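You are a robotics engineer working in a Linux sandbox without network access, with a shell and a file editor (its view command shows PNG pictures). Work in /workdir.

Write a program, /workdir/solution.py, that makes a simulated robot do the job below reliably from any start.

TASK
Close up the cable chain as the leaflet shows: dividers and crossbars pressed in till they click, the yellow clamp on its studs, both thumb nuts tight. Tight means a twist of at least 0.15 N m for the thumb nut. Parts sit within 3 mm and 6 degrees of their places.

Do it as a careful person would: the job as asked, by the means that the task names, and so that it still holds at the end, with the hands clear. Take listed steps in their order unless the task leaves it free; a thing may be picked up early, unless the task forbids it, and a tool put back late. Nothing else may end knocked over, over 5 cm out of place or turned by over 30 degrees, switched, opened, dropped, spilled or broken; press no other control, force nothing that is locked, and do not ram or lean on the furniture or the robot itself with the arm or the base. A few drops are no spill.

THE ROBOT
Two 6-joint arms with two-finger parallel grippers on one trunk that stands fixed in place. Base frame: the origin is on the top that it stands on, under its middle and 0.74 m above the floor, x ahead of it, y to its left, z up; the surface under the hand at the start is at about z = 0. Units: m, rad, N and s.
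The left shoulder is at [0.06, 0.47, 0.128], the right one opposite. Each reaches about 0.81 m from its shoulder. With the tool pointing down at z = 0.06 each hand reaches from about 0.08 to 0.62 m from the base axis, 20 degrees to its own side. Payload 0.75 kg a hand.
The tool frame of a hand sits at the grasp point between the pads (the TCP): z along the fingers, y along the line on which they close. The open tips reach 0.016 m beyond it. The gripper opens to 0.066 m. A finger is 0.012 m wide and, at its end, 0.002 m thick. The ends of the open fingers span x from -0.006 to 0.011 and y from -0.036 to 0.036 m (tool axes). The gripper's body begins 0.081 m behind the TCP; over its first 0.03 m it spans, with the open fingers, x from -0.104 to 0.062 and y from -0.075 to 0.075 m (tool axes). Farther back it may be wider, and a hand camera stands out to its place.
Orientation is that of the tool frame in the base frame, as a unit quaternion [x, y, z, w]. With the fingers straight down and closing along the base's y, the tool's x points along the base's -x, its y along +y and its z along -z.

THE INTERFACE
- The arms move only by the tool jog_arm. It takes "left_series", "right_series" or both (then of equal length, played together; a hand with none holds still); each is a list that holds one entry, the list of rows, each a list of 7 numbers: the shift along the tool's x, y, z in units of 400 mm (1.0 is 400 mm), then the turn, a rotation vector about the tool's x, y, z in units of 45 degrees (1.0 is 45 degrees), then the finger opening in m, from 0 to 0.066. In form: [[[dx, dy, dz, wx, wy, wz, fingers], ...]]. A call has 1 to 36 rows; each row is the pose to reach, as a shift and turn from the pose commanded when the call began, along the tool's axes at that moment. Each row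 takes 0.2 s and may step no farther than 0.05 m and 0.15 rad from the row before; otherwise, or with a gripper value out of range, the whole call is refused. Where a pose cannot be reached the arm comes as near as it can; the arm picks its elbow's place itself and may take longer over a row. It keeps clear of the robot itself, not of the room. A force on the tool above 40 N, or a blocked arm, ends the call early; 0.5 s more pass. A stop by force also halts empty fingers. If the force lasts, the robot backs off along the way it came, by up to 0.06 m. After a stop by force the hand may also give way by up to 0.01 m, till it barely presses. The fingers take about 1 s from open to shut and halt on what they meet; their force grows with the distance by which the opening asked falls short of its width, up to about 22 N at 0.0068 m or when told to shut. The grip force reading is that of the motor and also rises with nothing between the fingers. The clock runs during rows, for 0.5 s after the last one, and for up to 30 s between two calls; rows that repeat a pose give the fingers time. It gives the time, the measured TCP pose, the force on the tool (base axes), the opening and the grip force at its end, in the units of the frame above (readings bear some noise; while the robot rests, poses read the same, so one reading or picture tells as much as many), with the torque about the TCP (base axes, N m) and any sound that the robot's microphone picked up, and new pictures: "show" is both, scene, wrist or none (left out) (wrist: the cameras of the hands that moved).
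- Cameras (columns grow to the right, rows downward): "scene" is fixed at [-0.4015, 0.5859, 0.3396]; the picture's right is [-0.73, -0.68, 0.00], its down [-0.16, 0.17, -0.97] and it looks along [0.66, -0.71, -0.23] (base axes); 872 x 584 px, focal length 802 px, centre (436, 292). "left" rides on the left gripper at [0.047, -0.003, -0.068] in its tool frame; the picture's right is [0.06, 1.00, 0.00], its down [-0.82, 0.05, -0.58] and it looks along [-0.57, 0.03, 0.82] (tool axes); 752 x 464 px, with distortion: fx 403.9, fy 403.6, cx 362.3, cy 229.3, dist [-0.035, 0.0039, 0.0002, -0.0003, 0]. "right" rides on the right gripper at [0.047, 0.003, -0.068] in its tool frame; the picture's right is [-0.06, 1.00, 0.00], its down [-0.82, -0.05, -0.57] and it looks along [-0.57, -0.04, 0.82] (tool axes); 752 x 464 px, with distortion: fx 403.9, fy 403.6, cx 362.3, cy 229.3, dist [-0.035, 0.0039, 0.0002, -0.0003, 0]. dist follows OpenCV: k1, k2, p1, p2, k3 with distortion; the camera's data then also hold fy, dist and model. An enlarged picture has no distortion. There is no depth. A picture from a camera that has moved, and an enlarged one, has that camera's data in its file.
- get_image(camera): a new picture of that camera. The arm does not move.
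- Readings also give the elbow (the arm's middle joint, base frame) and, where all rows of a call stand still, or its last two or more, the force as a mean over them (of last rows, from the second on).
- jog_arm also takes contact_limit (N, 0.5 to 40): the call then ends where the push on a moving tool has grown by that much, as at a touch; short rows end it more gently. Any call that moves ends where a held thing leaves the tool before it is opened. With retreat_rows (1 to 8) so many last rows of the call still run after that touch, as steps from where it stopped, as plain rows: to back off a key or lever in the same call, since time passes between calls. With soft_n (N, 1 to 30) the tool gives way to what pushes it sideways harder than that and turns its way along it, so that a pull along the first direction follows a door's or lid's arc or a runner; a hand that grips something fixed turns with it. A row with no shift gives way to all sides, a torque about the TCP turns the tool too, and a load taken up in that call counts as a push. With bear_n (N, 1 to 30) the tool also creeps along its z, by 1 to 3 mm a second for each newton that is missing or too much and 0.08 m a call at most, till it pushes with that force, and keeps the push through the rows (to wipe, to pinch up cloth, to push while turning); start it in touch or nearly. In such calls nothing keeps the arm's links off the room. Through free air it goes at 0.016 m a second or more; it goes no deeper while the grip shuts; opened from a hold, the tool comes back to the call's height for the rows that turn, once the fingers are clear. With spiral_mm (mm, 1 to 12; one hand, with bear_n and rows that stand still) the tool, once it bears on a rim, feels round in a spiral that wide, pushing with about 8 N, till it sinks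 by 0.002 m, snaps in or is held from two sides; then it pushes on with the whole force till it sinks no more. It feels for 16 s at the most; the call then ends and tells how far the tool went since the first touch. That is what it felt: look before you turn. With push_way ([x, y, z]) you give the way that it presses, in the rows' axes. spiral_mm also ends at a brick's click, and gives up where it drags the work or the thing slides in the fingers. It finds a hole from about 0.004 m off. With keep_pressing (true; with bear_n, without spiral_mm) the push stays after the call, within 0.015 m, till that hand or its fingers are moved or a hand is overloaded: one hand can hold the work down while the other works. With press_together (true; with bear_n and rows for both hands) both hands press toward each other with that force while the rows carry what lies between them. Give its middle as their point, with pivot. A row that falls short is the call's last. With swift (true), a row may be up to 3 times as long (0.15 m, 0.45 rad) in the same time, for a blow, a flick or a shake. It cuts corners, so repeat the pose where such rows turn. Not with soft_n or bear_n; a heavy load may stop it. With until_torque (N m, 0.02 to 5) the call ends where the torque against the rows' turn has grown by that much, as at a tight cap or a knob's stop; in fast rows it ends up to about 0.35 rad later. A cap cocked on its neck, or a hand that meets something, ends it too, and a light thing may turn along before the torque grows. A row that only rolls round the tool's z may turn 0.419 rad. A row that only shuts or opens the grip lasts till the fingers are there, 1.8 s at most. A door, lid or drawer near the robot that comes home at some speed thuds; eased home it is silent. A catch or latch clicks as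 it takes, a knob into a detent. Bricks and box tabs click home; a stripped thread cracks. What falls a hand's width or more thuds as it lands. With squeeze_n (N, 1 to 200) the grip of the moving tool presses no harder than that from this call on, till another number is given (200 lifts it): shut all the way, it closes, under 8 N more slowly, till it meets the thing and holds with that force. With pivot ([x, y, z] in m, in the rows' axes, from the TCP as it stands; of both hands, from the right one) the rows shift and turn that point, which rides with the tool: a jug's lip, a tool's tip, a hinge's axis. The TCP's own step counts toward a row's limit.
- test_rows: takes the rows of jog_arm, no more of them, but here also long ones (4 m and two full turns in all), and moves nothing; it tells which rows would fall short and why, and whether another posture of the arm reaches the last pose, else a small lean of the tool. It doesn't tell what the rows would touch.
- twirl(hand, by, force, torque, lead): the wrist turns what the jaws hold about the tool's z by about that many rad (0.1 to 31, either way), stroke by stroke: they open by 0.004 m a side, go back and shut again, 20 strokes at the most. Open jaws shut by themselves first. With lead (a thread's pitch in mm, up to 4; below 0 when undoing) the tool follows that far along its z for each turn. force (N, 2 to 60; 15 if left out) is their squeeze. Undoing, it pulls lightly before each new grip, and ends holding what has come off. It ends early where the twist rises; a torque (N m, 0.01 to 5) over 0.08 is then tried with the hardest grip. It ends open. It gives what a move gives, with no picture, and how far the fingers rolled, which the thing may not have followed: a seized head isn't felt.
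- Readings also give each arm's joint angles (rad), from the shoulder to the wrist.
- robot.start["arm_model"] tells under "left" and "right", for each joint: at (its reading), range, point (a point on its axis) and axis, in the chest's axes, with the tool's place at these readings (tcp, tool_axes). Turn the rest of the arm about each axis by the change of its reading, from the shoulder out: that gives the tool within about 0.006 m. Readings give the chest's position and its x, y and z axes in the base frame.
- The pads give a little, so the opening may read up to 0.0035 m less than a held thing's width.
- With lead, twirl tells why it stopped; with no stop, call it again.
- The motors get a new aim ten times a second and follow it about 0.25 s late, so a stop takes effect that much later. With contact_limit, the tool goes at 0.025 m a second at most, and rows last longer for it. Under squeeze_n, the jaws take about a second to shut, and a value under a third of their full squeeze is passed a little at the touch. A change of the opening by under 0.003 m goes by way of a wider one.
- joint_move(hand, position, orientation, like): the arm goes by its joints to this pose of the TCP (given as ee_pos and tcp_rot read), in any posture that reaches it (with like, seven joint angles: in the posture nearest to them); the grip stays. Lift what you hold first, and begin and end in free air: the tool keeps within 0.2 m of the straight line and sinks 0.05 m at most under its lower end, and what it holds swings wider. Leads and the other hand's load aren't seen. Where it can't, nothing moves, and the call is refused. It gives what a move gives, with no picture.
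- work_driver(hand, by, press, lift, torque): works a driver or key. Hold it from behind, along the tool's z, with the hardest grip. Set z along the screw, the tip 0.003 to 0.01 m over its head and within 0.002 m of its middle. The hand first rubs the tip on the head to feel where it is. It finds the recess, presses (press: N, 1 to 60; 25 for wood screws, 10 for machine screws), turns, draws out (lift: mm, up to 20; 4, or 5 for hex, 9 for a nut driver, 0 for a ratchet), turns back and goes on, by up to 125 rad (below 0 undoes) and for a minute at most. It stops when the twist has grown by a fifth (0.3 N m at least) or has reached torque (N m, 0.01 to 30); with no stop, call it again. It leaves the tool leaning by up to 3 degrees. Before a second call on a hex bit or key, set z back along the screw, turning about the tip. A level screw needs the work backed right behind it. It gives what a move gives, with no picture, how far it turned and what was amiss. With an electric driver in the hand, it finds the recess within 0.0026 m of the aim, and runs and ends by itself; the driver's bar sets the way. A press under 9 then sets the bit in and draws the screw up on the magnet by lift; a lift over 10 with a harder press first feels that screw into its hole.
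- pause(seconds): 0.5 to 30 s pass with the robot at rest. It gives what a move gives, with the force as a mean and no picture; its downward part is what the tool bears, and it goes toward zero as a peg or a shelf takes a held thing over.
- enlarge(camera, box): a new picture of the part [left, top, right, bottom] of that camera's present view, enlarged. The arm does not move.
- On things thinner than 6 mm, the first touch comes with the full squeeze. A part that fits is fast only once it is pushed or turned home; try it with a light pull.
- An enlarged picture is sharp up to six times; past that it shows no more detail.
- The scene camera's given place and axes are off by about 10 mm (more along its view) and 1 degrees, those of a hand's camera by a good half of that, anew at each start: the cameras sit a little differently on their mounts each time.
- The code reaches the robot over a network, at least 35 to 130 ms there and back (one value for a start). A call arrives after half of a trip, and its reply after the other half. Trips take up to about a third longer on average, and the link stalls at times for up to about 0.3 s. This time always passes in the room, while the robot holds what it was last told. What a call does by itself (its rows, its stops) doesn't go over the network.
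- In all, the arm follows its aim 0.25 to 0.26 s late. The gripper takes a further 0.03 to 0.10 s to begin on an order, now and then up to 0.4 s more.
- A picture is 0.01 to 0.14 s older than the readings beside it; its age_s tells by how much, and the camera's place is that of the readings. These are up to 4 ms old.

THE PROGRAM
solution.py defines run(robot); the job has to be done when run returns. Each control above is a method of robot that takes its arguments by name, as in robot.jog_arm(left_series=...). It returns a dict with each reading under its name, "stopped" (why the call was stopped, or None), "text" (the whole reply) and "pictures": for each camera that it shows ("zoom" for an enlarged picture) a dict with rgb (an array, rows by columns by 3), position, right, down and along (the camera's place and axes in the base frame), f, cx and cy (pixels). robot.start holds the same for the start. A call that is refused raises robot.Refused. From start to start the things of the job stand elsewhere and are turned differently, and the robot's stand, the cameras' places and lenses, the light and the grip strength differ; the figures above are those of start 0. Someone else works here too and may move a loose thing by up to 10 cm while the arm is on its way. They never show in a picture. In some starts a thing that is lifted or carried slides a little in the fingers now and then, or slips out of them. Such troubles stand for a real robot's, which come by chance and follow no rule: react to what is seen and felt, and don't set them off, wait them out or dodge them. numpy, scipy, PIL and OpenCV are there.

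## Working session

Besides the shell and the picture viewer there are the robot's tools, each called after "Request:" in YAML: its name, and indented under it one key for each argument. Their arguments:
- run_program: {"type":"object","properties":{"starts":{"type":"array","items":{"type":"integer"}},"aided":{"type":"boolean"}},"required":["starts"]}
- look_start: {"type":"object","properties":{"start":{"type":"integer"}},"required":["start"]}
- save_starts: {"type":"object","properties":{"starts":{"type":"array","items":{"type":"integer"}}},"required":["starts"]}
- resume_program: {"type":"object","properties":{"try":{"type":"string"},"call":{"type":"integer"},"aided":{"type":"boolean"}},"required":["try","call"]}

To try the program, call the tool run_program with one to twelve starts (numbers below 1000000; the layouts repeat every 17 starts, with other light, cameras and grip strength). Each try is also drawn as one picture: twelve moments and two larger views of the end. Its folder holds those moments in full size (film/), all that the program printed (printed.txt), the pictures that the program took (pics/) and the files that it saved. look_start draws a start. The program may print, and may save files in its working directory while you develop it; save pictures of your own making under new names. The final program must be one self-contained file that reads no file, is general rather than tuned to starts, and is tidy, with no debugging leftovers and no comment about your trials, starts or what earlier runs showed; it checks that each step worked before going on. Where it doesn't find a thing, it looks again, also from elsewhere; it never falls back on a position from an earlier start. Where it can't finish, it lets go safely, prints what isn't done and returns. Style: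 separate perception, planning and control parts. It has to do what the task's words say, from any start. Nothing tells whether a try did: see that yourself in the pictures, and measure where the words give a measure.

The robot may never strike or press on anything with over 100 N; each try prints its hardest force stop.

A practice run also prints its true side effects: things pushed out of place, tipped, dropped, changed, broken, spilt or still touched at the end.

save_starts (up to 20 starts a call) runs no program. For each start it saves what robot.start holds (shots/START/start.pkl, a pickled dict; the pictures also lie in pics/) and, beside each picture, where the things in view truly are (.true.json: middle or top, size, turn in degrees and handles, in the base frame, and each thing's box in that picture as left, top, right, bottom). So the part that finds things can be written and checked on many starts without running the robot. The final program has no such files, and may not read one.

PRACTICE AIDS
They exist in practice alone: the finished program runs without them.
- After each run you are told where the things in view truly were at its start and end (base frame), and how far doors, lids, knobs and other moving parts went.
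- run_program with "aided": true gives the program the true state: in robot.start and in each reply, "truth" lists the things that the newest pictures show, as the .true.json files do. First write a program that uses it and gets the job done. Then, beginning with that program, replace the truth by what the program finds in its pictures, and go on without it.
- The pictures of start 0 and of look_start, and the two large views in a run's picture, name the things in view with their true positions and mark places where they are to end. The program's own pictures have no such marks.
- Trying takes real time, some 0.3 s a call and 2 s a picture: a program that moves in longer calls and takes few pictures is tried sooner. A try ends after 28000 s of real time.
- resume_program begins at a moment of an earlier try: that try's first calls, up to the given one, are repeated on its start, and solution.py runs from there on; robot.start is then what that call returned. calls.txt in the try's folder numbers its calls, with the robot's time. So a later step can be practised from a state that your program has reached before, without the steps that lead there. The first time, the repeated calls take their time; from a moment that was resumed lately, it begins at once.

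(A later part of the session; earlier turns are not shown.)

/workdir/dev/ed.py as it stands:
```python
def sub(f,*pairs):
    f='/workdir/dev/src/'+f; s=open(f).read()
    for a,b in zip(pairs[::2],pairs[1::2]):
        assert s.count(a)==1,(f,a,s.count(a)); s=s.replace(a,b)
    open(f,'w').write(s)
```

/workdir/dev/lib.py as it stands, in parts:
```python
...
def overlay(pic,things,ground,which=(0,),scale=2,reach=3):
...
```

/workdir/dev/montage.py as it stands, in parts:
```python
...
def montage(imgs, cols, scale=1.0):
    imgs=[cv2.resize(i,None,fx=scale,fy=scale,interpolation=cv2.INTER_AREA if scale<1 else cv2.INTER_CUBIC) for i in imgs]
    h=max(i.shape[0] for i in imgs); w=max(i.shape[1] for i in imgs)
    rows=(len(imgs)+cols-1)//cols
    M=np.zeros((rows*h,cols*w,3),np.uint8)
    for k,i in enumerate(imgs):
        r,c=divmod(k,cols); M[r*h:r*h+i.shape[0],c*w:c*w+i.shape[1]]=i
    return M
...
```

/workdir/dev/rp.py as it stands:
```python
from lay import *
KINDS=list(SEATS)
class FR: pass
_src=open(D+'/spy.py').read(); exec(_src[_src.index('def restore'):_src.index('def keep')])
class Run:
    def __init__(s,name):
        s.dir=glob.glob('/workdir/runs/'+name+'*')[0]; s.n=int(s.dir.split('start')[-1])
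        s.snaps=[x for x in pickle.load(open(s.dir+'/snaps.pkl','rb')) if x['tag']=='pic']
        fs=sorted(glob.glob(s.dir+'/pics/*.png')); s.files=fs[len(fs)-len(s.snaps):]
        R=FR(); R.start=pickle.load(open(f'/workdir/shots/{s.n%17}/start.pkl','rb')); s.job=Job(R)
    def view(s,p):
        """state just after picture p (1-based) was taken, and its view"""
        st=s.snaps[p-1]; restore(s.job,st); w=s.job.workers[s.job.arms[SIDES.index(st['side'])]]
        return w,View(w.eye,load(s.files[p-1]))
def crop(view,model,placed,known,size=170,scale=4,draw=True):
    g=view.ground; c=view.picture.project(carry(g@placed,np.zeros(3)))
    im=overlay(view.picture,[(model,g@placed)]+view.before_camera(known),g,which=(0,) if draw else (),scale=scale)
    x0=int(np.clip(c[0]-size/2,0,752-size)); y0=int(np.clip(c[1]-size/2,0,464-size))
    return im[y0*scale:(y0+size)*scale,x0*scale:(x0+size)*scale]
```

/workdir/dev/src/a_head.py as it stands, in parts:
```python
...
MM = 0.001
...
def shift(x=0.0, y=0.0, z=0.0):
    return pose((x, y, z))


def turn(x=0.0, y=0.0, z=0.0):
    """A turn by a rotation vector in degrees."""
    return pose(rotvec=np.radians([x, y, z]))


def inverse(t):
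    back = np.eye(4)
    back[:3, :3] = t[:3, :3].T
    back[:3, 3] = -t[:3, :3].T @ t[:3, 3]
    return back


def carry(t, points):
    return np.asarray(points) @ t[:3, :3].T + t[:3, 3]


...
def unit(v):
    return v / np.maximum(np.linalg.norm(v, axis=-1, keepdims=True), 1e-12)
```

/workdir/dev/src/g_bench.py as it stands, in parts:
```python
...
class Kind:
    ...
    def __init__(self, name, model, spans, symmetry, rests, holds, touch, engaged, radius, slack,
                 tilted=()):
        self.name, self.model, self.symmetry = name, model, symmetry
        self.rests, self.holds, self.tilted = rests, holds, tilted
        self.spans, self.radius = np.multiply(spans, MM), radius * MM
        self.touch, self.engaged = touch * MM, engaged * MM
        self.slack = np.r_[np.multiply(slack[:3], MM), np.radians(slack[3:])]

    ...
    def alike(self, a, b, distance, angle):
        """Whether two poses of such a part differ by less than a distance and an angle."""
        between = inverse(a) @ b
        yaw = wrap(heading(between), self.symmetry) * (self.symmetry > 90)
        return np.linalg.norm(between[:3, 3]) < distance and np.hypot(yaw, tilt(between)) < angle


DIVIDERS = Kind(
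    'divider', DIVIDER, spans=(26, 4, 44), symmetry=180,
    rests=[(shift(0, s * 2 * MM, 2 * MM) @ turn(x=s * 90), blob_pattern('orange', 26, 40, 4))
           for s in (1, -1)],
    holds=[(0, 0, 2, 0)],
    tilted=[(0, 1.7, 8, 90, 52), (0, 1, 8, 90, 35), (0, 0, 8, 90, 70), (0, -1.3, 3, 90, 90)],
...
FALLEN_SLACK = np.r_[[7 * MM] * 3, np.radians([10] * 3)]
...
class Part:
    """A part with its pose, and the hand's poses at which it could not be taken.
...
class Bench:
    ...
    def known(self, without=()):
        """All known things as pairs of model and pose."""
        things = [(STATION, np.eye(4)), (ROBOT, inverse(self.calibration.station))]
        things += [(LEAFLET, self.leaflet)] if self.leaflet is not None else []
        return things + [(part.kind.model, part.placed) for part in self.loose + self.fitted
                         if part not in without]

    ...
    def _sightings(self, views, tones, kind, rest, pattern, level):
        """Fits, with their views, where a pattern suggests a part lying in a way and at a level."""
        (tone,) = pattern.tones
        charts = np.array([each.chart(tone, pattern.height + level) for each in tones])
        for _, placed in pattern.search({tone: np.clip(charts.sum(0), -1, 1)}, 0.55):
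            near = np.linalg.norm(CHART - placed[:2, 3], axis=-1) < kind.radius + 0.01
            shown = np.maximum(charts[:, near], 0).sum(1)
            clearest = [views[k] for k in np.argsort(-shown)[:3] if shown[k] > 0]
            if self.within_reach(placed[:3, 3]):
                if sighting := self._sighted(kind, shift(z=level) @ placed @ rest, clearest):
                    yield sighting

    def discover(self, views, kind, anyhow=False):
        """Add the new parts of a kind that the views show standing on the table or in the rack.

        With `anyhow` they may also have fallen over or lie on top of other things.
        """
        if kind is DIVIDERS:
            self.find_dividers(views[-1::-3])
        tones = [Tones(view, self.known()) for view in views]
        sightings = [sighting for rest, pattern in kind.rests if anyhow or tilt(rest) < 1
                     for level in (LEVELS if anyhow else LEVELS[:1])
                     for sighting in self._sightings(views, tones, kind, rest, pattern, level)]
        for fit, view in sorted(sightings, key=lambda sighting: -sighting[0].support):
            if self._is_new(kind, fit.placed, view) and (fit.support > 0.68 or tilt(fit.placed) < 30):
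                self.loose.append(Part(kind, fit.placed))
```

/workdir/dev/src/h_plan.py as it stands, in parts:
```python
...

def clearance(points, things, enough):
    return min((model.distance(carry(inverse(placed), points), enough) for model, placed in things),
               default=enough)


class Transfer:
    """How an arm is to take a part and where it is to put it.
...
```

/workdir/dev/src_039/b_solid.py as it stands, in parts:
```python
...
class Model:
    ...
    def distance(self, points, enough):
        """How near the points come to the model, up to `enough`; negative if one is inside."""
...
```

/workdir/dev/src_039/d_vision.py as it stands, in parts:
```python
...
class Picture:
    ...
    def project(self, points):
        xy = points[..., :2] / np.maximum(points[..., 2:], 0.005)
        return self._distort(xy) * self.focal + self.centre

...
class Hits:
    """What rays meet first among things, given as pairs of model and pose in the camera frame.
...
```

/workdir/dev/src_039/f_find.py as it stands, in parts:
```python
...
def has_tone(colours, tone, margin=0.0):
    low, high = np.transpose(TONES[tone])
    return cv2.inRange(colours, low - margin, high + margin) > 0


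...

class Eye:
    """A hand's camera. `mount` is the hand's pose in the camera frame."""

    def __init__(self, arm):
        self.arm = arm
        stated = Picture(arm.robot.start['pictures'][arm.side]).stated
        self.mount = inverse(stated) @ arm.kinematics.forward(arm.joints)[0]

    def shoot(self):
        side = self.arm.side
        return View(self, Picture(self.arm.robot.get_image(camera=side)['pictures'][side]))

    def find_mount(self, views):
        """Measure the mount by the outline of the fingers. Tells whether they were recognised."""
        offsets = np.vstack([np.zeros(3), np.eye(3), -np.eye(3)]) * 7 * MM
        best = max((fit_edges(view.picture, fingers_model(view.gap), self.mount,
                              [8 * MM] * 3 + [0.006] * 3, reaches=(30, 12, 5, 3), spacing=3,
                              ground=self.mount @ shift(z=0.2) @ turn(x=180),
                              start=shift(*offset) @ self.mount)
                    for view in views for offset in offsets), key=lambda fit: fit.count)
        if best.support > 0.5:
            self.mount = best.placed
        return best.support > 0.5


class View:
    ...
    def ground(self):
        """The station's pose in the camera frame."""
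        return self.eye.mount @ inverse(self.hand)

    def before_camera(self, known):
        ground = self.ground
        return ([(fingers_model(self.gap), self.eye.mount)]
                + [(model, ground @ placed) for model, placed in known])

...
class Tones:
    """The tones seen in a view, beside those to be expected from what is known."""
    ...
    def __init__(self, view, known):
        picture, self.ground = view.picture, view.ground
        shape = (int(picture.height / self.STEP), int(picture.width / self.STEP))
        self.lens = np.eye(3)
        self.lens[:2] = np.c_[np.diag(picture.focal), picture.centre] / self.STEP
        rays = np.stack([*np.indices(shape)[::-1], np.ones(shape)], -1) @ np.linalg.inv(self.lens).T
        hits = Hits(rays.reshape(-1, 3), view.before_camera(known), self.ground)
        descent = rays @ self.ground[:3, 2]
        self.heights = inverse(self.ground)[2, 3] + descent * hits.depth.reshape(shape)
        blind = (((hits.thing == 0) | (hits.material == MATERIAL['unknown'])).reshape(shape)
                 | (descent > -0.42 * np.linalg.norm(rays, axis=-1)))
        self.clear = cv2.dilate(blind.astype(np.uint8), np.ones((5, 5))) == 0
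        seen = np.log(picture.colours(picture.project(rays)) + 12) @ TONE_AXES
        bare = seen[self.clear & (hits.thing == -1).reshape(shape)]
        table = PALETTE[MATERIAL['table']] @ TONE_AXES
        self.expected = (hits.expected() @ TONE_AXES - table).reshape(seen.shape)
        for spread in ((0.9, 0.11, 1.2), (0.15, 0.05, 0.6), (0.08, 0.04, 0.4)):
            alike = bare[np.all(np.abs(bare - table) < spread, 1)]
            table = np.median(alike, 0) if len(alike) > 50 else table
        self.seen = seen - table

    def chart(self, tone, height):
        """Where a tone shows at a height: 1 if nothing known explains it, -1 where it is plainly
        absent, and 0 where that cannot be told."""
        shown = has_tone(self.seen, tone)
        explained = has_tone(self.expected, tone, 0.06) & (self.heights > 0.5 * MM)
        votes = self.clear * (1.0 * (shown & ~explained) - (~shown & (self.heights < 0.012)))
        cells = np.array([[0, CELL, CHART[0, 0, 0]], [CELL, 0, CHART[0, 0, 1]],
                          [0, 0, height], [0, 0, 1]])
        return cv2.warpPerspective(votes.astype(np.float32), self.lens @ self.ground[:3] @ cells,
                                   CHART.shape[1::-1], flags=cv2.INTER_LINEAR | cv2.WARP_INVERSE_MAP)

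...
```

```bash
cd /workdir/dev; cat src/d_vision.py; cat src/b_solid.py
```

```text
# ======================================================================================
# Perception: cameras, ray casting and fitting models to pictures
# ======================================================================================

PALETTE = np.log(np.array(list(COLOURS.values()), float) + 12)
LUMINANCE = np.ones(3) / 3
SHADOWLESS = np.eye(3) - 0.5 * LUMINANCE    # halves what lightness adds to a colour's logarithm


class Picture:
    """One picture with its lens and the pose that its camera is said to have."""

    def __init__(self, data):
        self.rgb = np.asarray(data['rgb']).astype(np.float32)
        self.height, self.width = self.rgb.shape[:2]
        self.focal = np.array([data['f'], data.get('fy', data['f'])], float)
        self.centre = np.array([data['cx'], data['cy']], float) - 0.5
        self.k1, self.k2, self.p1, self.p2, self.k3 = data.get('dist', np.zeros(5))
        axes = np.column_stack([data['right'], data['down'], data['along']])
        self.stated = pose(data['position'], Rotation.from_matrix(axes).as_rotvec())
        self.soft = cv2.GaussianBlur(self.rgb, (0, 0), 0.7)

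    def _distort(self, xy):
        x, y = xy[..., 0], xy[..., 1]
        r2 = np.minimum(x * x + y * y, 2.5)
        radial = 1 + r2 * (self.k1 + r2 * (self.k2 + r2 * self.k3))
        return np.stack([x * radial + 2 * self.p1 * x * y + self.p2 * (r2 + 2 * x * x),
                         y * radial + 2 * self.p2 * x * y + self.p1 * (r2 + 2 * y * y)], -1)

    def project(self, points):
        xy = points[..., :2] / np.maximum(points[..., 2:], 0.005)
        return self._distort(xy) * self.focal + self.centre

    def rays(self, pixels):
        """Directions with unit depth through the given pixels."""
        seen = (np.asarray(pixels, float) - self.centre) / self.focal
        xy = seen.copy()
        for _ in range(4):
            xy += seen - self._distort(xy)
        return np.concatenate([xy, np.ones_like(xy[..., :1])], -1)

    def holds(self, pixels, margin=0):
        return np.all((pixels >= margin)
                      & (pixels <= np.array([self.width, self.height]) - 1 - margin), -1)

    def colours(self, pixels, image=None):
        """Interpolated colours at an array (n, m, 2) of pixel positions."""
        return cv2.remap(self.soft if image is None else image, pixels.astype(np.float32), None,
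                         cv2.INTER_LINEAR, borderMode=cv2.BORDER_REPLICATE)


class Hits:
    """What rays meet first among things, given as pairs of model and pose in the camera frame.

    `ground` is a pose in the camera frame whose x-y plane is the table top.
    """

    def __init__(self, rays, things, ground):
        up = ground[:3, 2]
        slope = rays @ up
        self.depth = np.where(slope < -1e-3, ground[:3, 3] @ up / np.minimum(slope, -1e-3), 9.0)
        self.material = np.full(len(rays), MATERIAL['table'])
        self.normal = np.tile(up, (len(rays), 1))
        self.thing = np.full(len(rays), -1)
        self.solid = np.full(len(rays), -1)
        for index, (model, placed) in enumerate(things):
            self._cast(rays, index, model, placed)
        self.upward = self.normal @ up

    def _cast(self, rays, index, model, placed):
        eye = inverse(placed)[:3, 3]
        corners = carry(placed, model.corners)
        flat = corners[:, :2] / np.maximum(corners[:, 2:], 1e-4)
        lows = np.minimum.reduceat(flat, model.first_corner)
        highs = np.maximum.reduceat(flat, model.first_corner)
        farthest = np.maximum.reduceat(corners[:, 2], model.first_corner)
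        x, y = rays[:, 0].copy(), rays[:, 1].copy()
        local = rays @ placed[:3, :3]
        for k, solid in enumerate(model.solids):
            if farthest[k] < 0.005:
                continue
            near = np.flatnonzero((x >= lows[k, 0]) & (x <= highs[k, 0])
                                  & (y >= lows[k, 1]) & (y <= highs[k, 1]))
            if not len(near):
                continue
            slope = local[near] @ solid.normals.T
            slope[np.abs(slope) < 1e-12] = 1e-12
            reach = (solid.offsets - solid.normals @ eye) / slope
            entries = np.where(slope < 0, reach, -np.inf)
            entry = entries.max(1)
            hit = ((entry < np.where(slope > 0, reach, np.inf).min(1)) & (entry > 0)
                   & (entry < self.depth[near]))
            near = near[hit]
            self.depth[near] = entry[hit]
            self.material[near] = solid.material
            self.normal[near] = solid.normals[entries[hit].argmax(1)] @ placed[:3, :3].T
            self.thing[near], self.solid[near] = index, k

    def expected(self):
        """Logarithm of the colour to expect: faces are darker the less they face the ceiling."""
        return PALETTE[self.material] + 0.55 * (np.clip(self.upward, 0, 1)[:, None] - 1)


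class Outline:
    """Points on the visible edges of one thing, with the colours to expect on their two sides."""

    def __init__(self, picture, things, ground, which=0, spacing=5.0, clear=2.0):
        model, placed = things[which]
        edge, along = self._spread(picture, model, placed, spacing)
        direction = model.ends[edge, 1] - model.ends[edge, 0]
        points = model.ends[edge, 0] + along[:, None] * direction
        seen = carry(placed, points)
        pixels = picture.project(seen)
        tangent = unit(picture.project(carry(placed, points + 1e-4 * unit(direction))) - pixels)
        normals = tangent[:, ::-1] * [1, -1]
        offsets = np.array([-clear, -0.3, 0.3, clear])
        hits = Hits(picture.rays(pixels + offsets[:, None, None] * normals).reshape(-1, 3),
                    things, ground)
        material, depth = hits.material.reshape(4, -1), hits.depth.reshape(4, -1)
        colour = hits.expected().reshape(4, -1, 3)
        own = ((hits.thing.reshape(4, -1) == which)
               & (hits.solid.reshape(4, -1) == model.owner[edge]))
        keep = ((own[1] | own[2]) & (np.minimum(depth[1], depth[2]) > seen[:, 2] - 3 * MM)
                & (material[0] == material[1]) & (material[2] == material[3])
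                & (np.abs(colour[0] - colour[1]).max(1) < 0.25)
                & (np.abs(colour[2] - colour[3]).max(1) < 0.25)
                & (np.linalg.norm(np.exp(colour[1]) - np.exp(colour[2]), axis=1) > 17)
                & np.all(material != MATERIAL['unknown'], 0))
        for side in (1, 2):
            keep &= own[side] | (material[side] != MATERIAL['finger'])
        self.edge, self.along = edge[keep], along[keep]
        self.points, self.normals = points[keep], normals[keep]
        self.colours = colour[1:3, keep]
        self.crease = (own[1] & own[2])[keep]

    @staticmethod
    def _spread(picture, model, placed, spacing):
        """Edge numbers and fractions along them for points about `spacing` pixels apart."""
        eye = inverse(placed)[:3, 3]
        facing = np.einsum('esk,ek->es', model.side_normals, eye - model.ends[:, 0]) > 0
        edges = np.flatnonzero(np.where(model.sharp, facing.any(1), facing.sum(1) == 1))
        ends = carry(placed, model.ends[edges])
        length = np.linalg.norm(ends[:, 1] - ends[:, 0], axis=1)
        probes = np.maximum(3, length / (0.4 * MM)).astype(int)
        edge = np.repeat(np.arange(len(edges)), probes)
        first = np.cumsum(probes) - probes
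        along = (np.arange(len(edge)) - first[edge] + 0.5) / probes[edge]
        points = ends[edge, 0] + along[:, None] * (ends[edge, 1] - ends[edge, 0])
        pixels = picture.project(points)
        steps = np.r_[0, np.linalg.norm(np.diff(pixels, axis=0), axis=1)]
        steps[first] = steps[first + 1]
        usable = (points[:, 2] > 0.02) & picture.holds(pixels, 4)
        marks = np.floor(np.cumsum(steps * usable) / spacing)
        chosen = np.r_[False, np.diff(marks) > 0]
        return edges[edge[chosen]], along[chosen]

    def match(self, picture, placed, reach):
        """Look up to `reach` pixels across each edge for the colour step that it should make.

        Returns for each point the offsets of the likeliest steps, how well each one matches
        (0 to 1) and how crisp it is.
        """
        pixels = picture.project(carry(placed, self.points))
        offsets = np.arange(-reach - 3, reach + 3.1, 0.5)
        line = pixels[:, None] + offsets[None, :, None] * self.normals[:, None]
        aside = 1.2 * (self.normals[:, ::-1] * [1, -1])[:, None]
        profile = (picture.colours(line - aside) + picture.colours(line)
                   + picture.colours(line + aside)) / 3
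        logs = np.log(profile + 12)
        before, after = logs[:, 2:-10], logs[:, 10:-2]
        cast = np.median(np.r_[logs[:, :len(offsets) // 2 - 3].mean(1) - self.colours[0],
                               logs[:, len(offsets) // 2 + 4:].mean(1) - self.colours[1]], axis=0)
        wanted = (self.colours[1] - self.colours[0]) @ SHADOWLESS
        step = np.einsum('ntk,nk->nt', (after - before) @ SHADOWLESS,
                         wanted / np.square(wanted).sum(1, keepdims=True))
        step[self.crease] = np.abs(step[self.crease])
        misfit = 0.0
        for seen, colour in ((before, self.colours[0]), (after, self.colours[1])):
            error = seen - (colour + cast)[:, None]
            light = error @ LUMINANCE
            misfit += (light / 0.7) ** 2 + np.square((error - light[..., None]) / 0.45).sum(2)
        way = unit(profile[:, 10:-2] - profile[:, 2:-10])
        slope = np.einsum('ntk,ntk->nt', profile[:, 7:-5] - profile[:, 5:-7], way)
        a, b, c = slope[:, :-2], slope[:, 1:-1], slope[:, 2:]
        distinct = np.linalg.norm(after - before, axis=2) > 0.15
        score = (np.clip(step, 0, 1) * np.exp(-misfit / 2) * distinct)[:, 1:-1]
        score *= (b >= a) & (b > c) & (b > 2.0) & (score > 0.06) & picture.holds(line[:, 7:-7], 2)
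        places = offsets[7:-7] + np.clip(0.25 * (a - c) / np.minimum(a - 2 * b + c, -1e-6), -1, 1)
        best = np.argsort(-score, axis=1)[:, :1 + reach // 3]
        return (np.take_along_axis(values, best, 1)
                for values in (places, score, np.clip(b / 12, 0.1, 1)))

    def rates(self, picture, placed):
        """How far each point moves across its edge (pixels) with each change of the pose."""
        seen = carry(placed, self.points)
        across = self.normals * picture.focal / seen[:, 2:]
        pull = np.c_[across, -(across * seen[:, :2]).sum(1) / seen[:, 2]] @ placed[:3, :3]
        return np.c_[pull, np.cross(self.points, pull)]

    def shares(self):
        """Weights by which all directions of the outline count alike, and creases less."""
        spread = np.linalg.inv(self.normals.T @ self.normals + 10 * np.eye(2))
        rarity = np.einsum('nk,nk->n', self.normals @ spread, self.normals)
        rarity[self.crease] *= 0.3
        return rarity / rarity.sum()


class Fit:
    """The pose of a thing, and how well a picture bears it out.

    `support` is the share of its outline that was found, `count` the number of those points.
    """

    def __init__(self, placed, support=0.0, count=0, doubt=np.eye(6)):
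        self.placed, self.support, self.count, self.doubt = placed, support, count, doubt


SCATTER = np.vstack([np.zeros(6), np.random.default_rng(0).standard_normal((47, 6))])


def settle(picture, outline, placed, guess, prior, reach):
    """Bring an outline onto the edges within `reach` pixels of it.

    Robust Gauss-Newton steps run from many scattered poses at once, and the best outcome wins.
    """
    places, score, crispness = outline.match(picture, placed, reach)
    weight = crispness * score / (score.max(1, keepdims=True) + 1e-9)
    rates = outline.rates(picture, placed)
    products = np.einsum('ni,nj->nij', rates, rates).reshape(-1, 36)
    strayed = twist_of(inverse(guess) @ placed)
    spread = np.linalg.inv(products.mean(0).reshape(6, 6) / (0.3 * reach) ** 2 + prior)
    steps = SCATTER[:1 if reach <= 3 else None] @ np.linalg.cholesky(spread).T
    for scale in np.geomspace(max(0.3 * reach, 1.5), 0.9, 8):
        error = (steps @ rates.T)[..., None] - places
        trust = weight / np.square(scale + np.square(error) / scale)
        normal = (trust.sum(2) @ products).reshape(-1, 6, 6) + prior
        slope = (trust * error).sum(2) @ rates + (steps + strayed) @ prior
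        steps -= np.linalg.solve(normal, slope[..., None])[..., 0]
    error = np.abs((steps @ rates.T)[..., None] - places)
    merit = (np.sqrt(score) * np.exp(-np.square(error) / 2)).max(2) @ outline.shares()
    surprise = ((steps + strayed) @ prior * (steps + strayed)).sum(1)
    best = np.argmax(merit - 0.05 * np.log1p(surprise / 4))
    agree = np.any((score > 0) & (error[best] < 1.0), 1)
    return Fit(placed @ pose(*np.split(steps[best], 2)), agree @ outline.shares(), agree.sum(),
               np.linalg.inv(normal[best]))


def fit_edges(picture, model, guess, slack, others=(), ground=None, reaches=(12, 6, 3),
              start=None, spacing=5.0):
    """Fit a model's pose in the camera frame to the edges in a picture.

    `slack` tells how far (m and rad, in the model's axes) the pose may lie from `guess`, as six
    numbers or as a covariance. Without `ground` the table is the model's own x-y plane.
    """
    prior = np.linalg.inv(slack if np.ndim(slack) == 2 else np.diag(np.square(slack)))
    fit = Fit(guess if start is None else start)
    for reach in reaches:
        outline = Outline(picture, [(model, fit.placed), *others],
                          fit.placed if ground is None else ground, spacing=spacing)
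        if len(outline.points) < 8:
            return Fit(guess)
        fit = settle(picture, outline, fit.placed, guess, prior, reach)
    return fit
# ======================================================================================
# Solid models
# ======================================================================================

# Typical colours of the materials; every picture gets its own gain and colour cast on top.
COLOURS = {
    'table': (115, 135, 115), 'shade': (56, 64, 55), 'plate': (66, 66, 62), 'grey': (171, 175, 167),
    'floor': (111, 111, 105), 'hole': (30, 32, 29), 'red': (140, 42, 39),
    'green': (66, 150, 98), 'blue': (56, 94, 152), 'brass': (192, 158, 57),
    'yellow': (194, 181, 57), 'steel': (135, 133, 121), 'stud': (118, 118, 107),
    'pin': (96, 96, 87), 'rack': (202, 197, 173), 'orange': (174, 105, 48),
    'finger': (30, 30, 26), 'nut': (70, 70, 66), 'bore': (77, 63, 15),
    'unknown': (100, 100, 100),
}
MATERIAL = {name: index for index, name in enumerate(COLOURS)}


class Solid:
    """A convex body between two matching rings of corners, given in mm."""

    def __init__(self, material, ring_a, ring_b, smooth=False):
        self.material = MATERIAL[material]
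        self.corners = np.vstack([ring_a, ring_b]) * MM
        count = len(ring_a)
        ring = np.arange(count)
        after = (ring + 1) % count
        faces = [[i, j, j + count, i + count] for i, j in zip(ring, after)] + [ring, ring + count]
        middle = self.corners.mean(0)
        self.normals, self.offsets = np.zeros((count + 2, 3)), np.zeros(count + 2)
        for k, face in enumerate(faces):
            points = self.corners[face]
            centre = points.mean(0)
            normal = unit(np.cross(points - centre, np.roll(points, -1, 0) - centre).sum(0))
            self.normals[k] = normal * np.sign(normal @ (centre - middle))
            self.offsets[k] = self.normals[k] @ centre
        self.ends = self.corners[np.vstack([np.c_[ring, after], np.c_[ring, after] + count,
                                            np.c_[after, after + count]])]
        self.sides = np.vstack([np.c_[ring, np.full(count, count)],
                                np.c_[ring, np.full(count, count + 1)], np.c_[ring, after]])
        self.sharp = np.r_[np.ones(2 * count, bool), np.full(count, not smooth)]

    def surface(self, spacing):
        """Points spread over the sides and the two ends."""
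        def between(a, b):
            return np.linspace(a, b, 2 + int(np.linalg.norm(a - b, axis=-1).max() / spacing))

        first, last = np.split(self.corners, 2)
        rings = [*between(first, last), *(ring for end in (first, last)
                                          for ring in between(end, end.mean(0))[1:-1])]
        return np.vstack([between(a, b)[:-1] for ring in rings
                          for a, b in zip(ring, np.roll(ring, 1, 0))])


def prism(material, outline, axis, low, high, smooth=False):
    outline = np.asarray(outline, float)
    return Solid(material, np.insert(outline, axis, low, 1), np.insert(outline, axis, high, 1),
                 smooth)


def box(material, x, y, z):
    return prism(material, [(x[0], y[0]), (x[1], y[0]), (x[1], y[1]), (x[0], y[1])], 2, *z)


def rod(material, centre, radius, axis, low, high, corners=20):
    angles = np.arange(corners) * 2 * np.pi / corners
    outline = centre + radius * np.c_[np.cos(angles), np.sin(angles)]
    return prism(material, outline, axis, low, high, smooth=True)


def around(centre, size):
    return centre - size / 2, centre + size / 2


class Model:
    """A rigid thing made of solids."""

    def __init__(self, solids):
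        self.solids = solids
        self.ends = np.vstack([s.ends for s in solids])
        self.sharp = np.concatenate([s.sharp for s in solids])
        self.owner = np.concatenate([np.full(len(s.ends), k) for k, s in enumerate(solids)])
        self.side_normals = np.vstack([s.normals[s.sides] for s in solids])
        self.corners = np.vstack([s.corners for s in solids])
        self.first_corner = np.cumsum([0] + [len(s.corners) for s in solids[:-1]])
        self.normals = np.vstack([s.normals for s in solids])
        self.offsets = np.concatenate([s.offsets for s in solids])
        self.first_face = np.cumsum([0] + [len(s.offsets) for s in solids[:-1]])
        self.low, self.high = self.corners.min(0), self.corners.max(0)

    def surface(self):
        return np.vstack([solid.surface(4 * MM) for solid in self.solids])

    def distance(self, points, enough):
        """How near the points come to the model, up to `enough`; negative if one is inside."""
        near = points[np.all((points > self.low - enough) & (points < self.high + enough), 1)]
        if not len(near):
            return enough
        beyond = self.normals @ near.T - self.offsets[:, None]
        return min(enough, np.maximum.reduceat(beyond, self.first_face).min())
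```

```bash
cd /workdir/dev; cat > _e.py <<'E'
from ed import sub
sub('f_find.py',
'''    def chart(self, tone, height):
        """Where a tone shows at a height: 1 if nothing known explains it, -1 where it is plainly
        absent, and 0 where that cannot be told."""
        shown = has_tone(self.seen, tone)
        explained = has_tone(self.expected, tone, 0.06) & (self.heights > 0.5 * MM)
        votes = self.clear * (1.0 * (shown & ~explained) - (~shown & (self.heights < 0.012)))
''','''    def unexplained(self, tone):
        """The pixels that show a tone although nothing known there has it."""
        explained = has_tone(self.expected, tone, 0.06) & (self.heights > 0.5 * MM)
        return self.clear & has_tone(self.seen, tone) & ~explained

    def blobs(self, tone):
        """The rays through each of the largest patches of unexplained pixels."""
        mask = cv2.morphologyEx(self.unexplained(tone).astype(np.uint8), cv2.MORPH_OPEN, np.ones((3, 3)))
        labels = cv2.connectedComponents(cv2.dilate(mask, np.ones((7, 7))))[1] * mask
        sizes = np.bincount(labels[labels > 0])
        return [self.rays[labels == label] for label in np.argsort(-sizes)[:3] if sizes[label] > 50]

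    def chart(self, tone, height):
        """Where a tone shows at a height: 1 if nothing known explains it, -1 where it is plainly
        absent, and 0 where that cannot be told."""
        absent = self.clear & ~has_tone(self.seen, tone) & (self.heights < 0.012)
        votes = 1.0 * self.unexplained(tone) - absent
''',
'''        hits = Hits(rays.reshape(-1, 3), view.before_camera(known), self.ground)
''','''        self.rays, hits = rays, Hits(rays.reshape(-1, 3), view.before_camera(known), self.ground)
''',
'''class Eye:
''','''ORIENTATIONS = Rotation.random(2500, random_state=0).as_matrix()
BEARINGS = np.array([turn(z=yaw)[:2, 0] for yaw in range(0, 360, 20)])


def poses_filling(rays, model):
    """Poses in the camera frame at which a model's outline about fills a bundle of rays.

    There is one for each orientation, and those that fill it best come first.
    """
    sight = unit(rays.mean(0))
    across = np.linalg.svd(sight[None])[2][1:]
    ways = BEARINGS @ across
    extents = (rays @ ways.T / (rays @ sight)[:, None]).max(0)
    reaches = (ways @ ORIENTATIONS @ model.corners.T).max(2)
    terms = np.c_[-BEARINGS, extents]
    places = reaches @ np.linalg.pinv(terms).T
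    misfits = np.linalg.norm(reaches - places @ terms.T, axis=1) / places[:, 2]
    for k in np.argsort(misfits):
        placed = shift(*places[k] @ np.vstack([across, sight]))
        placed[:3, :3] = ORIENTATIONS[k]
        yield placed


class Eye:
''')
sub('g_bench.py',
'''    def discover(self, views, kind, anyhow=False):
        """Add the new parts of a kind that the views show standing on the table or in the rack.

        With `anyhow` they may also have fallen over or lie on top of other things.
        """
''','''    def _is_borne(self, model, placed, slack):
        """Whether a thing at this pose would about touch the table or something known."""
        points = carry(placed, model.surface)
        return abs(min(clearance(points, self.known(), 0.02), points[:, 2].min())) < slack

    def _tumbled(self, view, tones, kind):
        """Fits, with their view, of parts that lie in any way at all behind patches of their tone."""
        for rays in tones.blobs(kind.tone):
            guesses = []
            for placed in itertools.islice(poses_filling(rays, kind.model), 150):
                placed = inverse(view.ground) @ placed
                if (len(guesses) < 8 and not any(kind.alike(placed, other, 0.02, 20) for other in guesses)
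                        and self._is_borne(kind.model, placed, 8 * MM)):
                    guesses.append(placed)
            for placed in guesses:
                fit = self.fit(view, Part(kind, placed), reaches=(14, 7, 3), slack=FALLEN_SLACK, least=0.7)
                if fit and self._is_borne(kind.model, fit.placed, 4 * MM):
                    yield fit, view

    def discover(self, views, kind, anyhow=False):
        """Add the new parts of a kind that the views show standing on the table or in the rack.

        With `anyhow` they may also have fallen over or lie on top of other things.
        """
''',
'''        for fit, view in sorted(sightings, key''','''        if anyhow and not any(fit.support > 0.8 for fit, _ in sightings):
            sightings += self._tumbled(views[-1], tones[-1], kind)
        for fit, view in sorted(sightings, key''',
'''        (tone,) = pattern.tones
''','''        (tone,) = pattern.tones
''',
'''        self.rests, self.holds, self.tilted = rests, holds, tilted
''','''        self.rests, self.holds, self.tilted = rests, holds, tilted
        (self.tone,) = rests[0][1].tones
''')
sub('h_plan.py','''def clearance(points, things, enough):
    return min((model.distance(carry(inverse(placed), points), enough) for model, placed in things),
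               default=enough)


''','')
sub('b_solid.py','''np.maximum.reduceat(beyond, self.first_face).min())
''','''np.maximum.reduceat(beyond, self.first_face).min())


def clearance(points, things, enough):
    """How near the points come to things given as pairs of model and pose, up to `enough`."""
    return min((model.distance(carry(inverse(placed), points), enough) for model, placed in things),
               default=enough)
''')
E
python3 _e.py; python3 build.py; cat lay.py | head -20
cat > t44.py <<'E'
from rp import *
import time
ims=[]
for a in sys.argv[1:]:
    name,p,k=a.split(':'); R=Run(name); w,v=R.view(int(p)); B=R.job.bench; B.sight(v); kind=KINDS[int(k)]
    B.loose=[q for q in B.loose if q.kind is not kind or (kind is DIVIDERS and abs(q.placed[0,3]+.15)<.005)]
    t=time.time(); T=Tones(v,B.known()); S=sorted(B._tumbled(v,T,kind),key=lambda s:-s[0].support)
    print(a,[len(b) for b in T.blobs(kind.tone)],'%.1fs'%(time.time()-t))
    for f,_ in S[:4]: print('    %.2f %d'%(f.support,f.count),f.placed[:3,3]*1000,'up',f.placed[2,:3].round(2).tolist())
    ims.append(overlay(v.picture,[(kind.model,v.ground@(S[0][0].placed if S else shift(z=-1)))]+v.before_camera(B.known()),v.ground,scale=1))
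cv2.imwrite('/tmp/m.png',montage(ims[:4],2))
E
python3 t44.py 044_start209:38:0 044_start209:39:0 044_start209:40:0 044_start209:41:0 044_start209:42:0 044_start210:37:0 044_start210:38:0 044_start210:39:0 044_start210:41:0
```

```text
built 2254
from lib import *
KN={'hose clamp':CLAMPS,'hose divider':DIVIDERS,'crossbar':CROSSBARS,'thumb nut':NUTS}
def alltruth(n):
    T={}
    for f in glob.glob(f'/workdir/shots/{n}/pics/*.true.json'):
        for t in json.load(open(f))['things']: T[t['name'],tuple(t['centre'])]=t
    return list(T.values())
def layout(n):
    truth=alltruth(n%17)
    d=np.array([t['centre'] for t in truth if 'divider' in t['name']]); W=shift(d[0,0]+.15,d[:,1].mean())
    return W,truth
if __name__=='__main__':
  for n in range(17):
    W,truth=layout(n); s='%d (%d,%d) '%(n,*(W[:2,3]*1000).round())
    for x in truth:
        if 'divider' in x['name']: continue
        P=inverse(W)@shift(*x['centre'])@turn(z=x['yaw'])
        if 'leaf' in x['name']: P=P@turn(z=90)@shift(x=-.0965)
        s+=' %s(%d,%d,%d|%d%s)'%({'hose clamp':'C','crossbar':'B','thumb nut':'N'}.get(x['name'],'L'),*(P[:3,3]*1000).round(),round(heading(P)),'' if not x['tilt'] else ' t%d'%x['tilt'])
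    print(s)
044_start209:38:0 [582, 282] 0.7s
    0.77 91 [   7.35 -145.38   47.62] up [-0.44, -0.08, 0.9]
044_start209:39:0 [706] 0.3s
044_start209:40:0 [390, 315] 0.5s
    0.75 91 [  12.06 -145.41   40.05] up [0.74, -0.11, 0.66]
044_start209:41:0 [793, 166] 0.7s
    0.93 98 [-95.55 -47.1    5.53] up [0.04, 1.0, 0.04]
044_start209:42:0 [688, 81] 0.5s
    0.98 49 [-97.24 -44.98  -0.08] up [0.02, -1.0, 0.05]
044_start210:37:0 [1157] 0.3s
    1.00 67 [  -5.54 -178.82   22.99] up [0.1, -0.96, 0.28]
    0.71 42 [  -4.77 -179.29   21.52] up [-0.04, 0.98, -0.17]
044_start210:38:0 [2084] 0.3s
    0.86 84 [  -4.94 -178.27   24.09] up [0.06, 0.98, 0.17]
    0.77 88 [  -4.87 -178.21   24.05] up [-0.06, -0.99, 0.14]
    0.72 139 [  -4.97 -178.27   24.42] up [0.02, 0.99, 0.17]
    0.71 104 [  -4.74 -178.49   24.7 ] up [0.22, 0.98, -0.01]
044_start210:39:0 [1577] 0.3s
    0.94 123 [  -5.1  -177.87   23.85] up [-0.03, -0.98, 0.2]
    0.93 138 [  -5.1  -177.98   24.07] up [0.03, 0.98, 0.2]
044_start210:41:0 [1708] 0.3s
    0.80 164 [  -5.12 -178.24   24.52] up [0.02, 0.98, 0.2]
    0.80 161 [  -5.13 -178.12   24.29] up [0.03, 0.98, 0.19]
    0.77 155 [  -5.14 -178.09   24.23] up [0.03, 0.98, 0.19]
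```

```bash
cd /workdir/dev; cat > t45.py <<'E'
from rp import *
ims=[]
for a in sys.argv[1:]:
    name,p,k=a.split(':'); R=Run(name); w,v=R.view(int(p)); B=R.job.bench; B.sight(v); kind=KINDS[int(k)]
    B.loose=[q for q in B.loose if q.kind is not kind or (kind is DIVIDERS and abs(q.placed[0,3]+.15)<.005)]
    T=Tones(v,B.known()); rays=T.blobs(kind.tone)[0]; px=v.picture.project(rays)
    G=[inverse(v.ground)@g for g in itertools.islice(poses_filling(rays,kind.model),150)]
    print(a); n=0
    for i,g in enumerate(G):
        pts=carry(g,kind.model.surface); c=min(clearance(pts,B.known(),.02),pts[:,2].min())
        if i<5 or (abs(c)<.008 and (n:=n+1)<5): print('  ',i,g[:3,3]*1000,g[2,:3].round(2).tolist(),'clear %.1f'%(c*1000))
    im=v.picture.rgb.astype(np.uint8)[...,::-1].copy(); c=px.mean(0).astype(int); x0,y0=np.clip(c-75,0,(602,314))
    big=cv2.resize(im[y0:y0+150,x0:x0+150],None,fx=3,fy=3,interpolation=cv2.INTER_CUBIC); ims.append(big.copy())
    for q in (px-(x0,y0)+.5)*3: cv2.circle(big,tuple(q.astype(int)),1,(255,0,255),-1)
    ims.append(big)
cv2.imwrite('/tmp/m.png',montage(ims,4))
E
python3 t45.py 044_start209:38:0 044_start209:39:0 044_start209:41:0 044_start209:42:0
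```

```text
044_start209:38:0
   0 [-105.44  -38.75  -19.81] [-0.12, 0.98, 0.13] clear -25.6
   1 [-103.69  -40.73  -15.18] [0.46, -0.56, -0.69] clear -36.1
   2 [-110.98  -32.49  -34.25] [0.13, -0.97, -0.21] clear -42.1
   3 [-108.11  -35.74  -26.73] [-0.59, 0.54, -0.6] clear -46.9
   4 [-111.28  -32.12  -35.03] [-0.48, 0.86, -0.17] clear -46.2
   68 [-94.45 -51.47   9.6 ] [-0.53, 0.74, 0.42] clear -5.0
   104 [-96.93 -50.52   3.69] [0.18, -0.94, -0.3] clear -6.7
   107 [-92.26 -55.76  16.03] [0.4, 0.47, 0.79] clear -5.1
   113 [-92.67 -55.34  15.02] [0.05, 0.89, -0.45] clear 2.8
044_start209:39:0
   0 [  13.81 -153.17   16.07] [0.84, 0.15, 0.53] clear -7.7
   1 [   9.84 -143.65   37.4 ] [-0.45, -0.63, -0.64] clear 2.4
   2 [  10.2  -139.62   46.  ] [-0.53, 0.24, 0.81] clear 4.9
   3 [  14.32 -153.83   14.45] [-0.92, -0.13, 0.36] clear -7.2
   4 [   6.53 -133.85   59.57] [-0.19, -0.28, 0.94] clear 14.5
   6 [  14.22 -153.34   15.47] [-0.76, -0.64, -0.05] clear -7.2
   7 [  13.77 -153.1    16.12] [0.82, 0.13, 0.56] clear -7.5
   8 [  15.46 -153.86   13.24] [-0.69, 0.7, 0.16] clear -7.4
   11 [  13.96 -153.18   15.84] [0.77, 0.61, -0.18] clear -6.8
044_start209:41:0
   0 [-109.12  -34.73  -30.72] [-0.26, -0.88, -0.41] clear -44.0
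   1 [-109.9   -33.7   -33.04] [0.05, 0.83, -0.56] clear -47.6
   2 [-108.92  -34.93  -30.26] [0.26, 0.93, -0.24] clear -40.1
   3 [-110.36  -32.95  -34.88] [0.03, -0.98, -0.17] clear -40.9
   4 [-110.28  -33.12  -34.56] [-0.59, 0.67, -0.46] clear -52.2
   27 [-97.49 -51.66   6.41] [-0.45, 0.84, -0.3] clear -6.8
   38 [-92.26 -58.74  23.55] [0.23, 0.06, 0.97] clear 0.5
   70 [-97.75 -51.27   5.53] [0.23, -0.92, -0.32] clear -5.7
   80 [-95.07 -53.44  15.01] [-0.05, 0.51, -0.86] clear -5.4
044_start209:42:0
   0 [-101.15  -41.66  -15.1 ] [0.13, -0.97, -0.21] clear -22.9
   1 [-98.96 -43.93  -7.03] [-0.12, 0.98, 0.14] clear -12.9
   2 [-101.08  -41.75  -14.84] [-0.48, 0.86, -0.17] clear -25.9
   3 [-100.7   -42.13  -13.51] [0.54, -0.84, -0.04] clear -23.0
   4 [-99.8  -43.04 -10.39] [0.18, -0.98, 0.09] clear -16.0
   31 [-97.73 -45.37  -2.06] [0.02, -0.99, 0.16] clear -7.6
   38 [-94.33 -50.75  11.25] [0.18, -0.93, -0.31] clear 0.7
   46 [-94.86 -48.16   7.61] [-0.19, -0.94, 0.29] clear -2.0
   56 [-96.48 -46.76   2.92] [-0.22, 0.94, 0.25] clear -6.0
```

View /tmp/m.png

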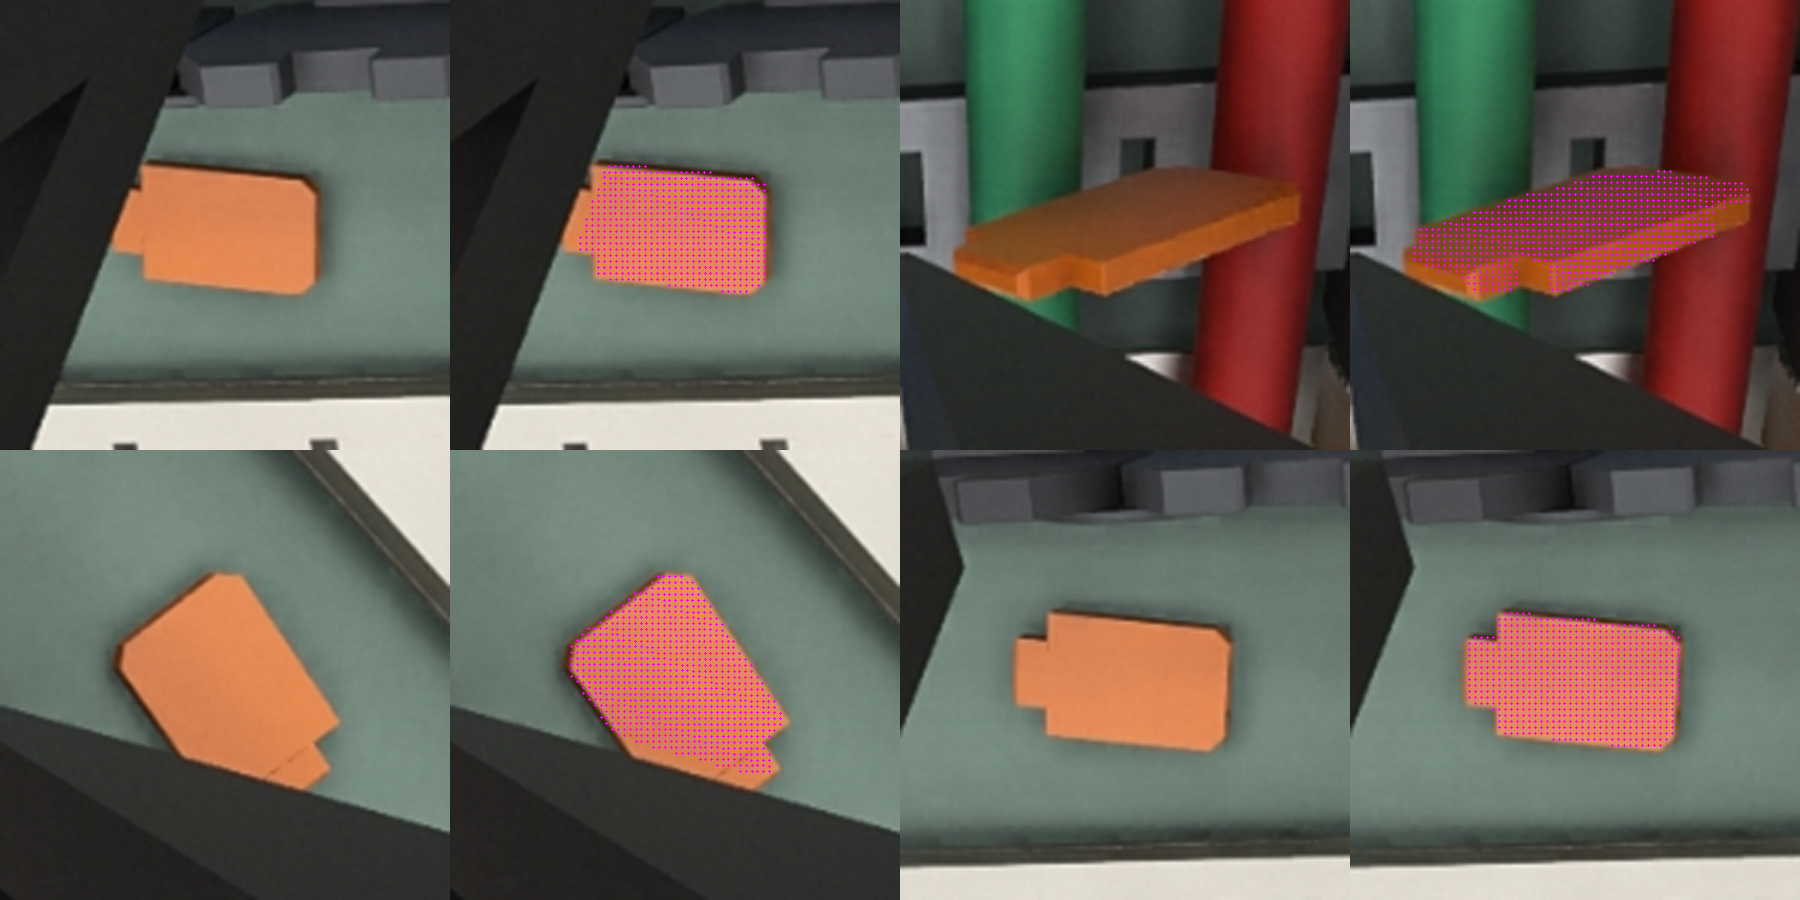

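```bash
cd /workdir/dev; cat > _e.py <<'E'
from ed import sub
sub('f_find.py',"    extents = (rays @ ways.T / (rays @ sight)[:, None]).max(0)\n","    extents = (rays @ ways.T / (rays @ sight)[:, None]).max(0) + BLURRED_RIM\n",
"BEARINGS = np.array([turn(z=yaw)[:2, 0] for yaw in range(0, 360, 20)])\n","BEARINGS = np.array([turn(z=yaw)[:2, 0] for yaw in range(0, 360, 20)])\nBLURRED_RIM = 0.004\n")
E
python3 _e.py; python3 build.py; cat > t46.py <<'E'
from rp import *
for a in sys.argv[1:]:
    name,p,k=a.split(':'); R=Run(name); w,v=R.view(int(p)); B=R.job.bench; B.sight(v); kind=KINDS[int(k)]
    B.loose=[q for q in B.loose if q.kind is not kind or (kind is DIVIDERS and abs(q.placed[0,3]+.15)<.005)]
    T=Tones(v,B.known()); print(a); out=[]
    for rays in T.blobs(kind.tone):
      G=[inverse(v.ground)@g for g in itertools.islice(poses_filling(rays,kind.model),60)]
      if G[0][0,3]<-.05: continue
      for i,g in enumerate(G):
        f=B.fit(v,Part(kind,g),reaches=(14,7,3),slack=FALLEN_SLACK,least=0.3)
        if f:
            pts=carry(f.placed,kind.model.surface); c=min(clearance(pts,B.known(),.02),pts[:,2].min())
            out.append((f.support,f.count,i,g[:3,3]*1000,f.placed[:3,3]*1000,f.placed[2,:3].round(2).tolist(),'clear %.1f'%(c*1000)))
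    for o in sorted(out,key=lambda o:-o[0])[:6]: print('   %.2f'%o[0],*o[1:])
E
python3 t46.py 044_start209:38:0 044_start209:39:0 044_start209:40:0 044_start209:43:0 044_start209:69:0
```

```text
built 2255
044_start209:38:0
   0.89 20 25 [  13.46 -144.29   -2.44] [  12.81 -142.8     0.24] [-0.95, -0.15, 0.28] clear -16.6
   0.89 48 36 [  13.78 -144.63    7.69] [  12.84 -143.25   12.69] [-0.88, 0.09, 0.47] clear -7.5
   0.88 56 4 [  13.75 -144.58    8.67] [  11.73 -142.84   14.23] [-0.73, 0.05, 0.68] clear -6.9
   0.86 41 49 [  12.49 -144.79   11.09] [  12.4  -141.26   17.15] [1.0, -0.04, 0.06] clear -7.1
   0.83 29 40 [  13.67 -144.95    9.11] [  14.45 -141.1    10.11] [0.71, 0.03, -0.71] clear -12.6
   0.83 62 58 [  13.21 -144.72   14.77] [  12.13 -143.91   22.68] [-0.76, 0.09, 0.65] clear -6.9
044_start209:39:0
   0.79 116 12 [  11.44 -147.6    28.35] [  11.19 -146.2    31.54] [-0.82, -0.13, -0.56] clear -2.3
   0.75 96 32 [  13.84 -149.52   24.21] [  13.18 -145.12   32.47] [0.89, -0.1, 0.44] clear -3.9
   0.74 59 47 [  14.11 -153.15   15.59] [  14.16 -153.11   18.99] [0.99, 0.14, -0.06] clear -7.5
   0.73 102 48 [  13.77 -149.36   24.24] [  13.16 -145.16   32.39] [0.89, -0.1, 0.44] clear -3.9
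   0.72 106 33 [  14.17 -149.93   22.94] [  13.12 -144.99   32.74] [-0.89, 0.1, 0.45] clear -3.8
   0.69 62 57 [   9.67 -143.08   39.3 ] [   8.36 -145.23   38.67] [-0.45, -0.62, 0.64] clear -3.1
044_start209:40:0
   0.91 39 23 [  14.2  -143.32    7.79] [  15.15 -141.15   11.32] [-0.96, -0.06, 0.26] clear -6.8
   0.82 51 50 [  14.19 -143.88   15.16] [  14.74 -142.38   15.  ] [0.9, -0.09, 0.43] clear -7.3
   0.81 28 11 [  14.2  -143.53    7.05] [  14.62 -141.94    9.99] [-0.99, -0.13, -0.11] clear -7.2
   0.80 27 59 [  14.31 -143.32    5.27] [  15.25 -141.96    8.98] [-0.97, -0.13, -0.2] clear -7.8
   0.80 95 51 [   6.17 -146.91   56.86] [   8.88 -145.63   45.93] [0.7, 0.1, -0.7] clear 6.4
   0.80 17 57 [  14.73 -143.28    3.28] [  10.46 -140.92    2.98] [-0.78, 0.42, 0.46] clear -14.9
044_start209:43:0
   0.69 35 18 [  14.6  -147.84   25.56] [   8.49 -149.56   21.  ] [-0.31, 0.36, 0.88] clear -7.6
   0.67 25 3 [  10.97 -144.68   39.1 ] [   6.23 -145.43   36.37] [0.31, 0.19, -0.93] clear -6.8
   0.61 27 38 [  16.78 -149.56   16.82] [  21.64 -148.37   18.78] [-0.09, -0.31, -0.95] clear -7.0
   0.54 52 2 [  10.8  -144.16   39.76] [   9.08 -142.3    47.32] [0.17, -0.32, -0.93] clear 3.0
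044_start209:69:0
   0.85 30 47 [  22.73 -136.76   11.58] [  21.99 -136.23    7.36] [-0.41, -0.16, 0.9] clear -15.6
   0.78 27 0 [  27.06 -133.53    5.79] [  29.06 -132.16    5.34] [0.58, 0.75, 0.31] clear -8.4
   0.78 71 10 [  20.38 -141.4    21.81] [  19.7  -140.04   23.38] [-0.52, -0.75, 0.41] clear -6.7
   0.75 41 24 [  23.12 -138.48   15.7 ] [  23.05 -137.14   17.18] [0.54, 0.76, 0.37] clear -7.6
   0.66 53 27 [  22.06 -137.44   12.93] [  18.32 -137.31   16.48] [-0.04, -0.63, 0.78] clear -4.5
   0.66 53 35 [  19.05 -141.15   20.32] [  17.03 -138.02   18.57] [-0.02, -0.64, 0.77] clear -4.5
```

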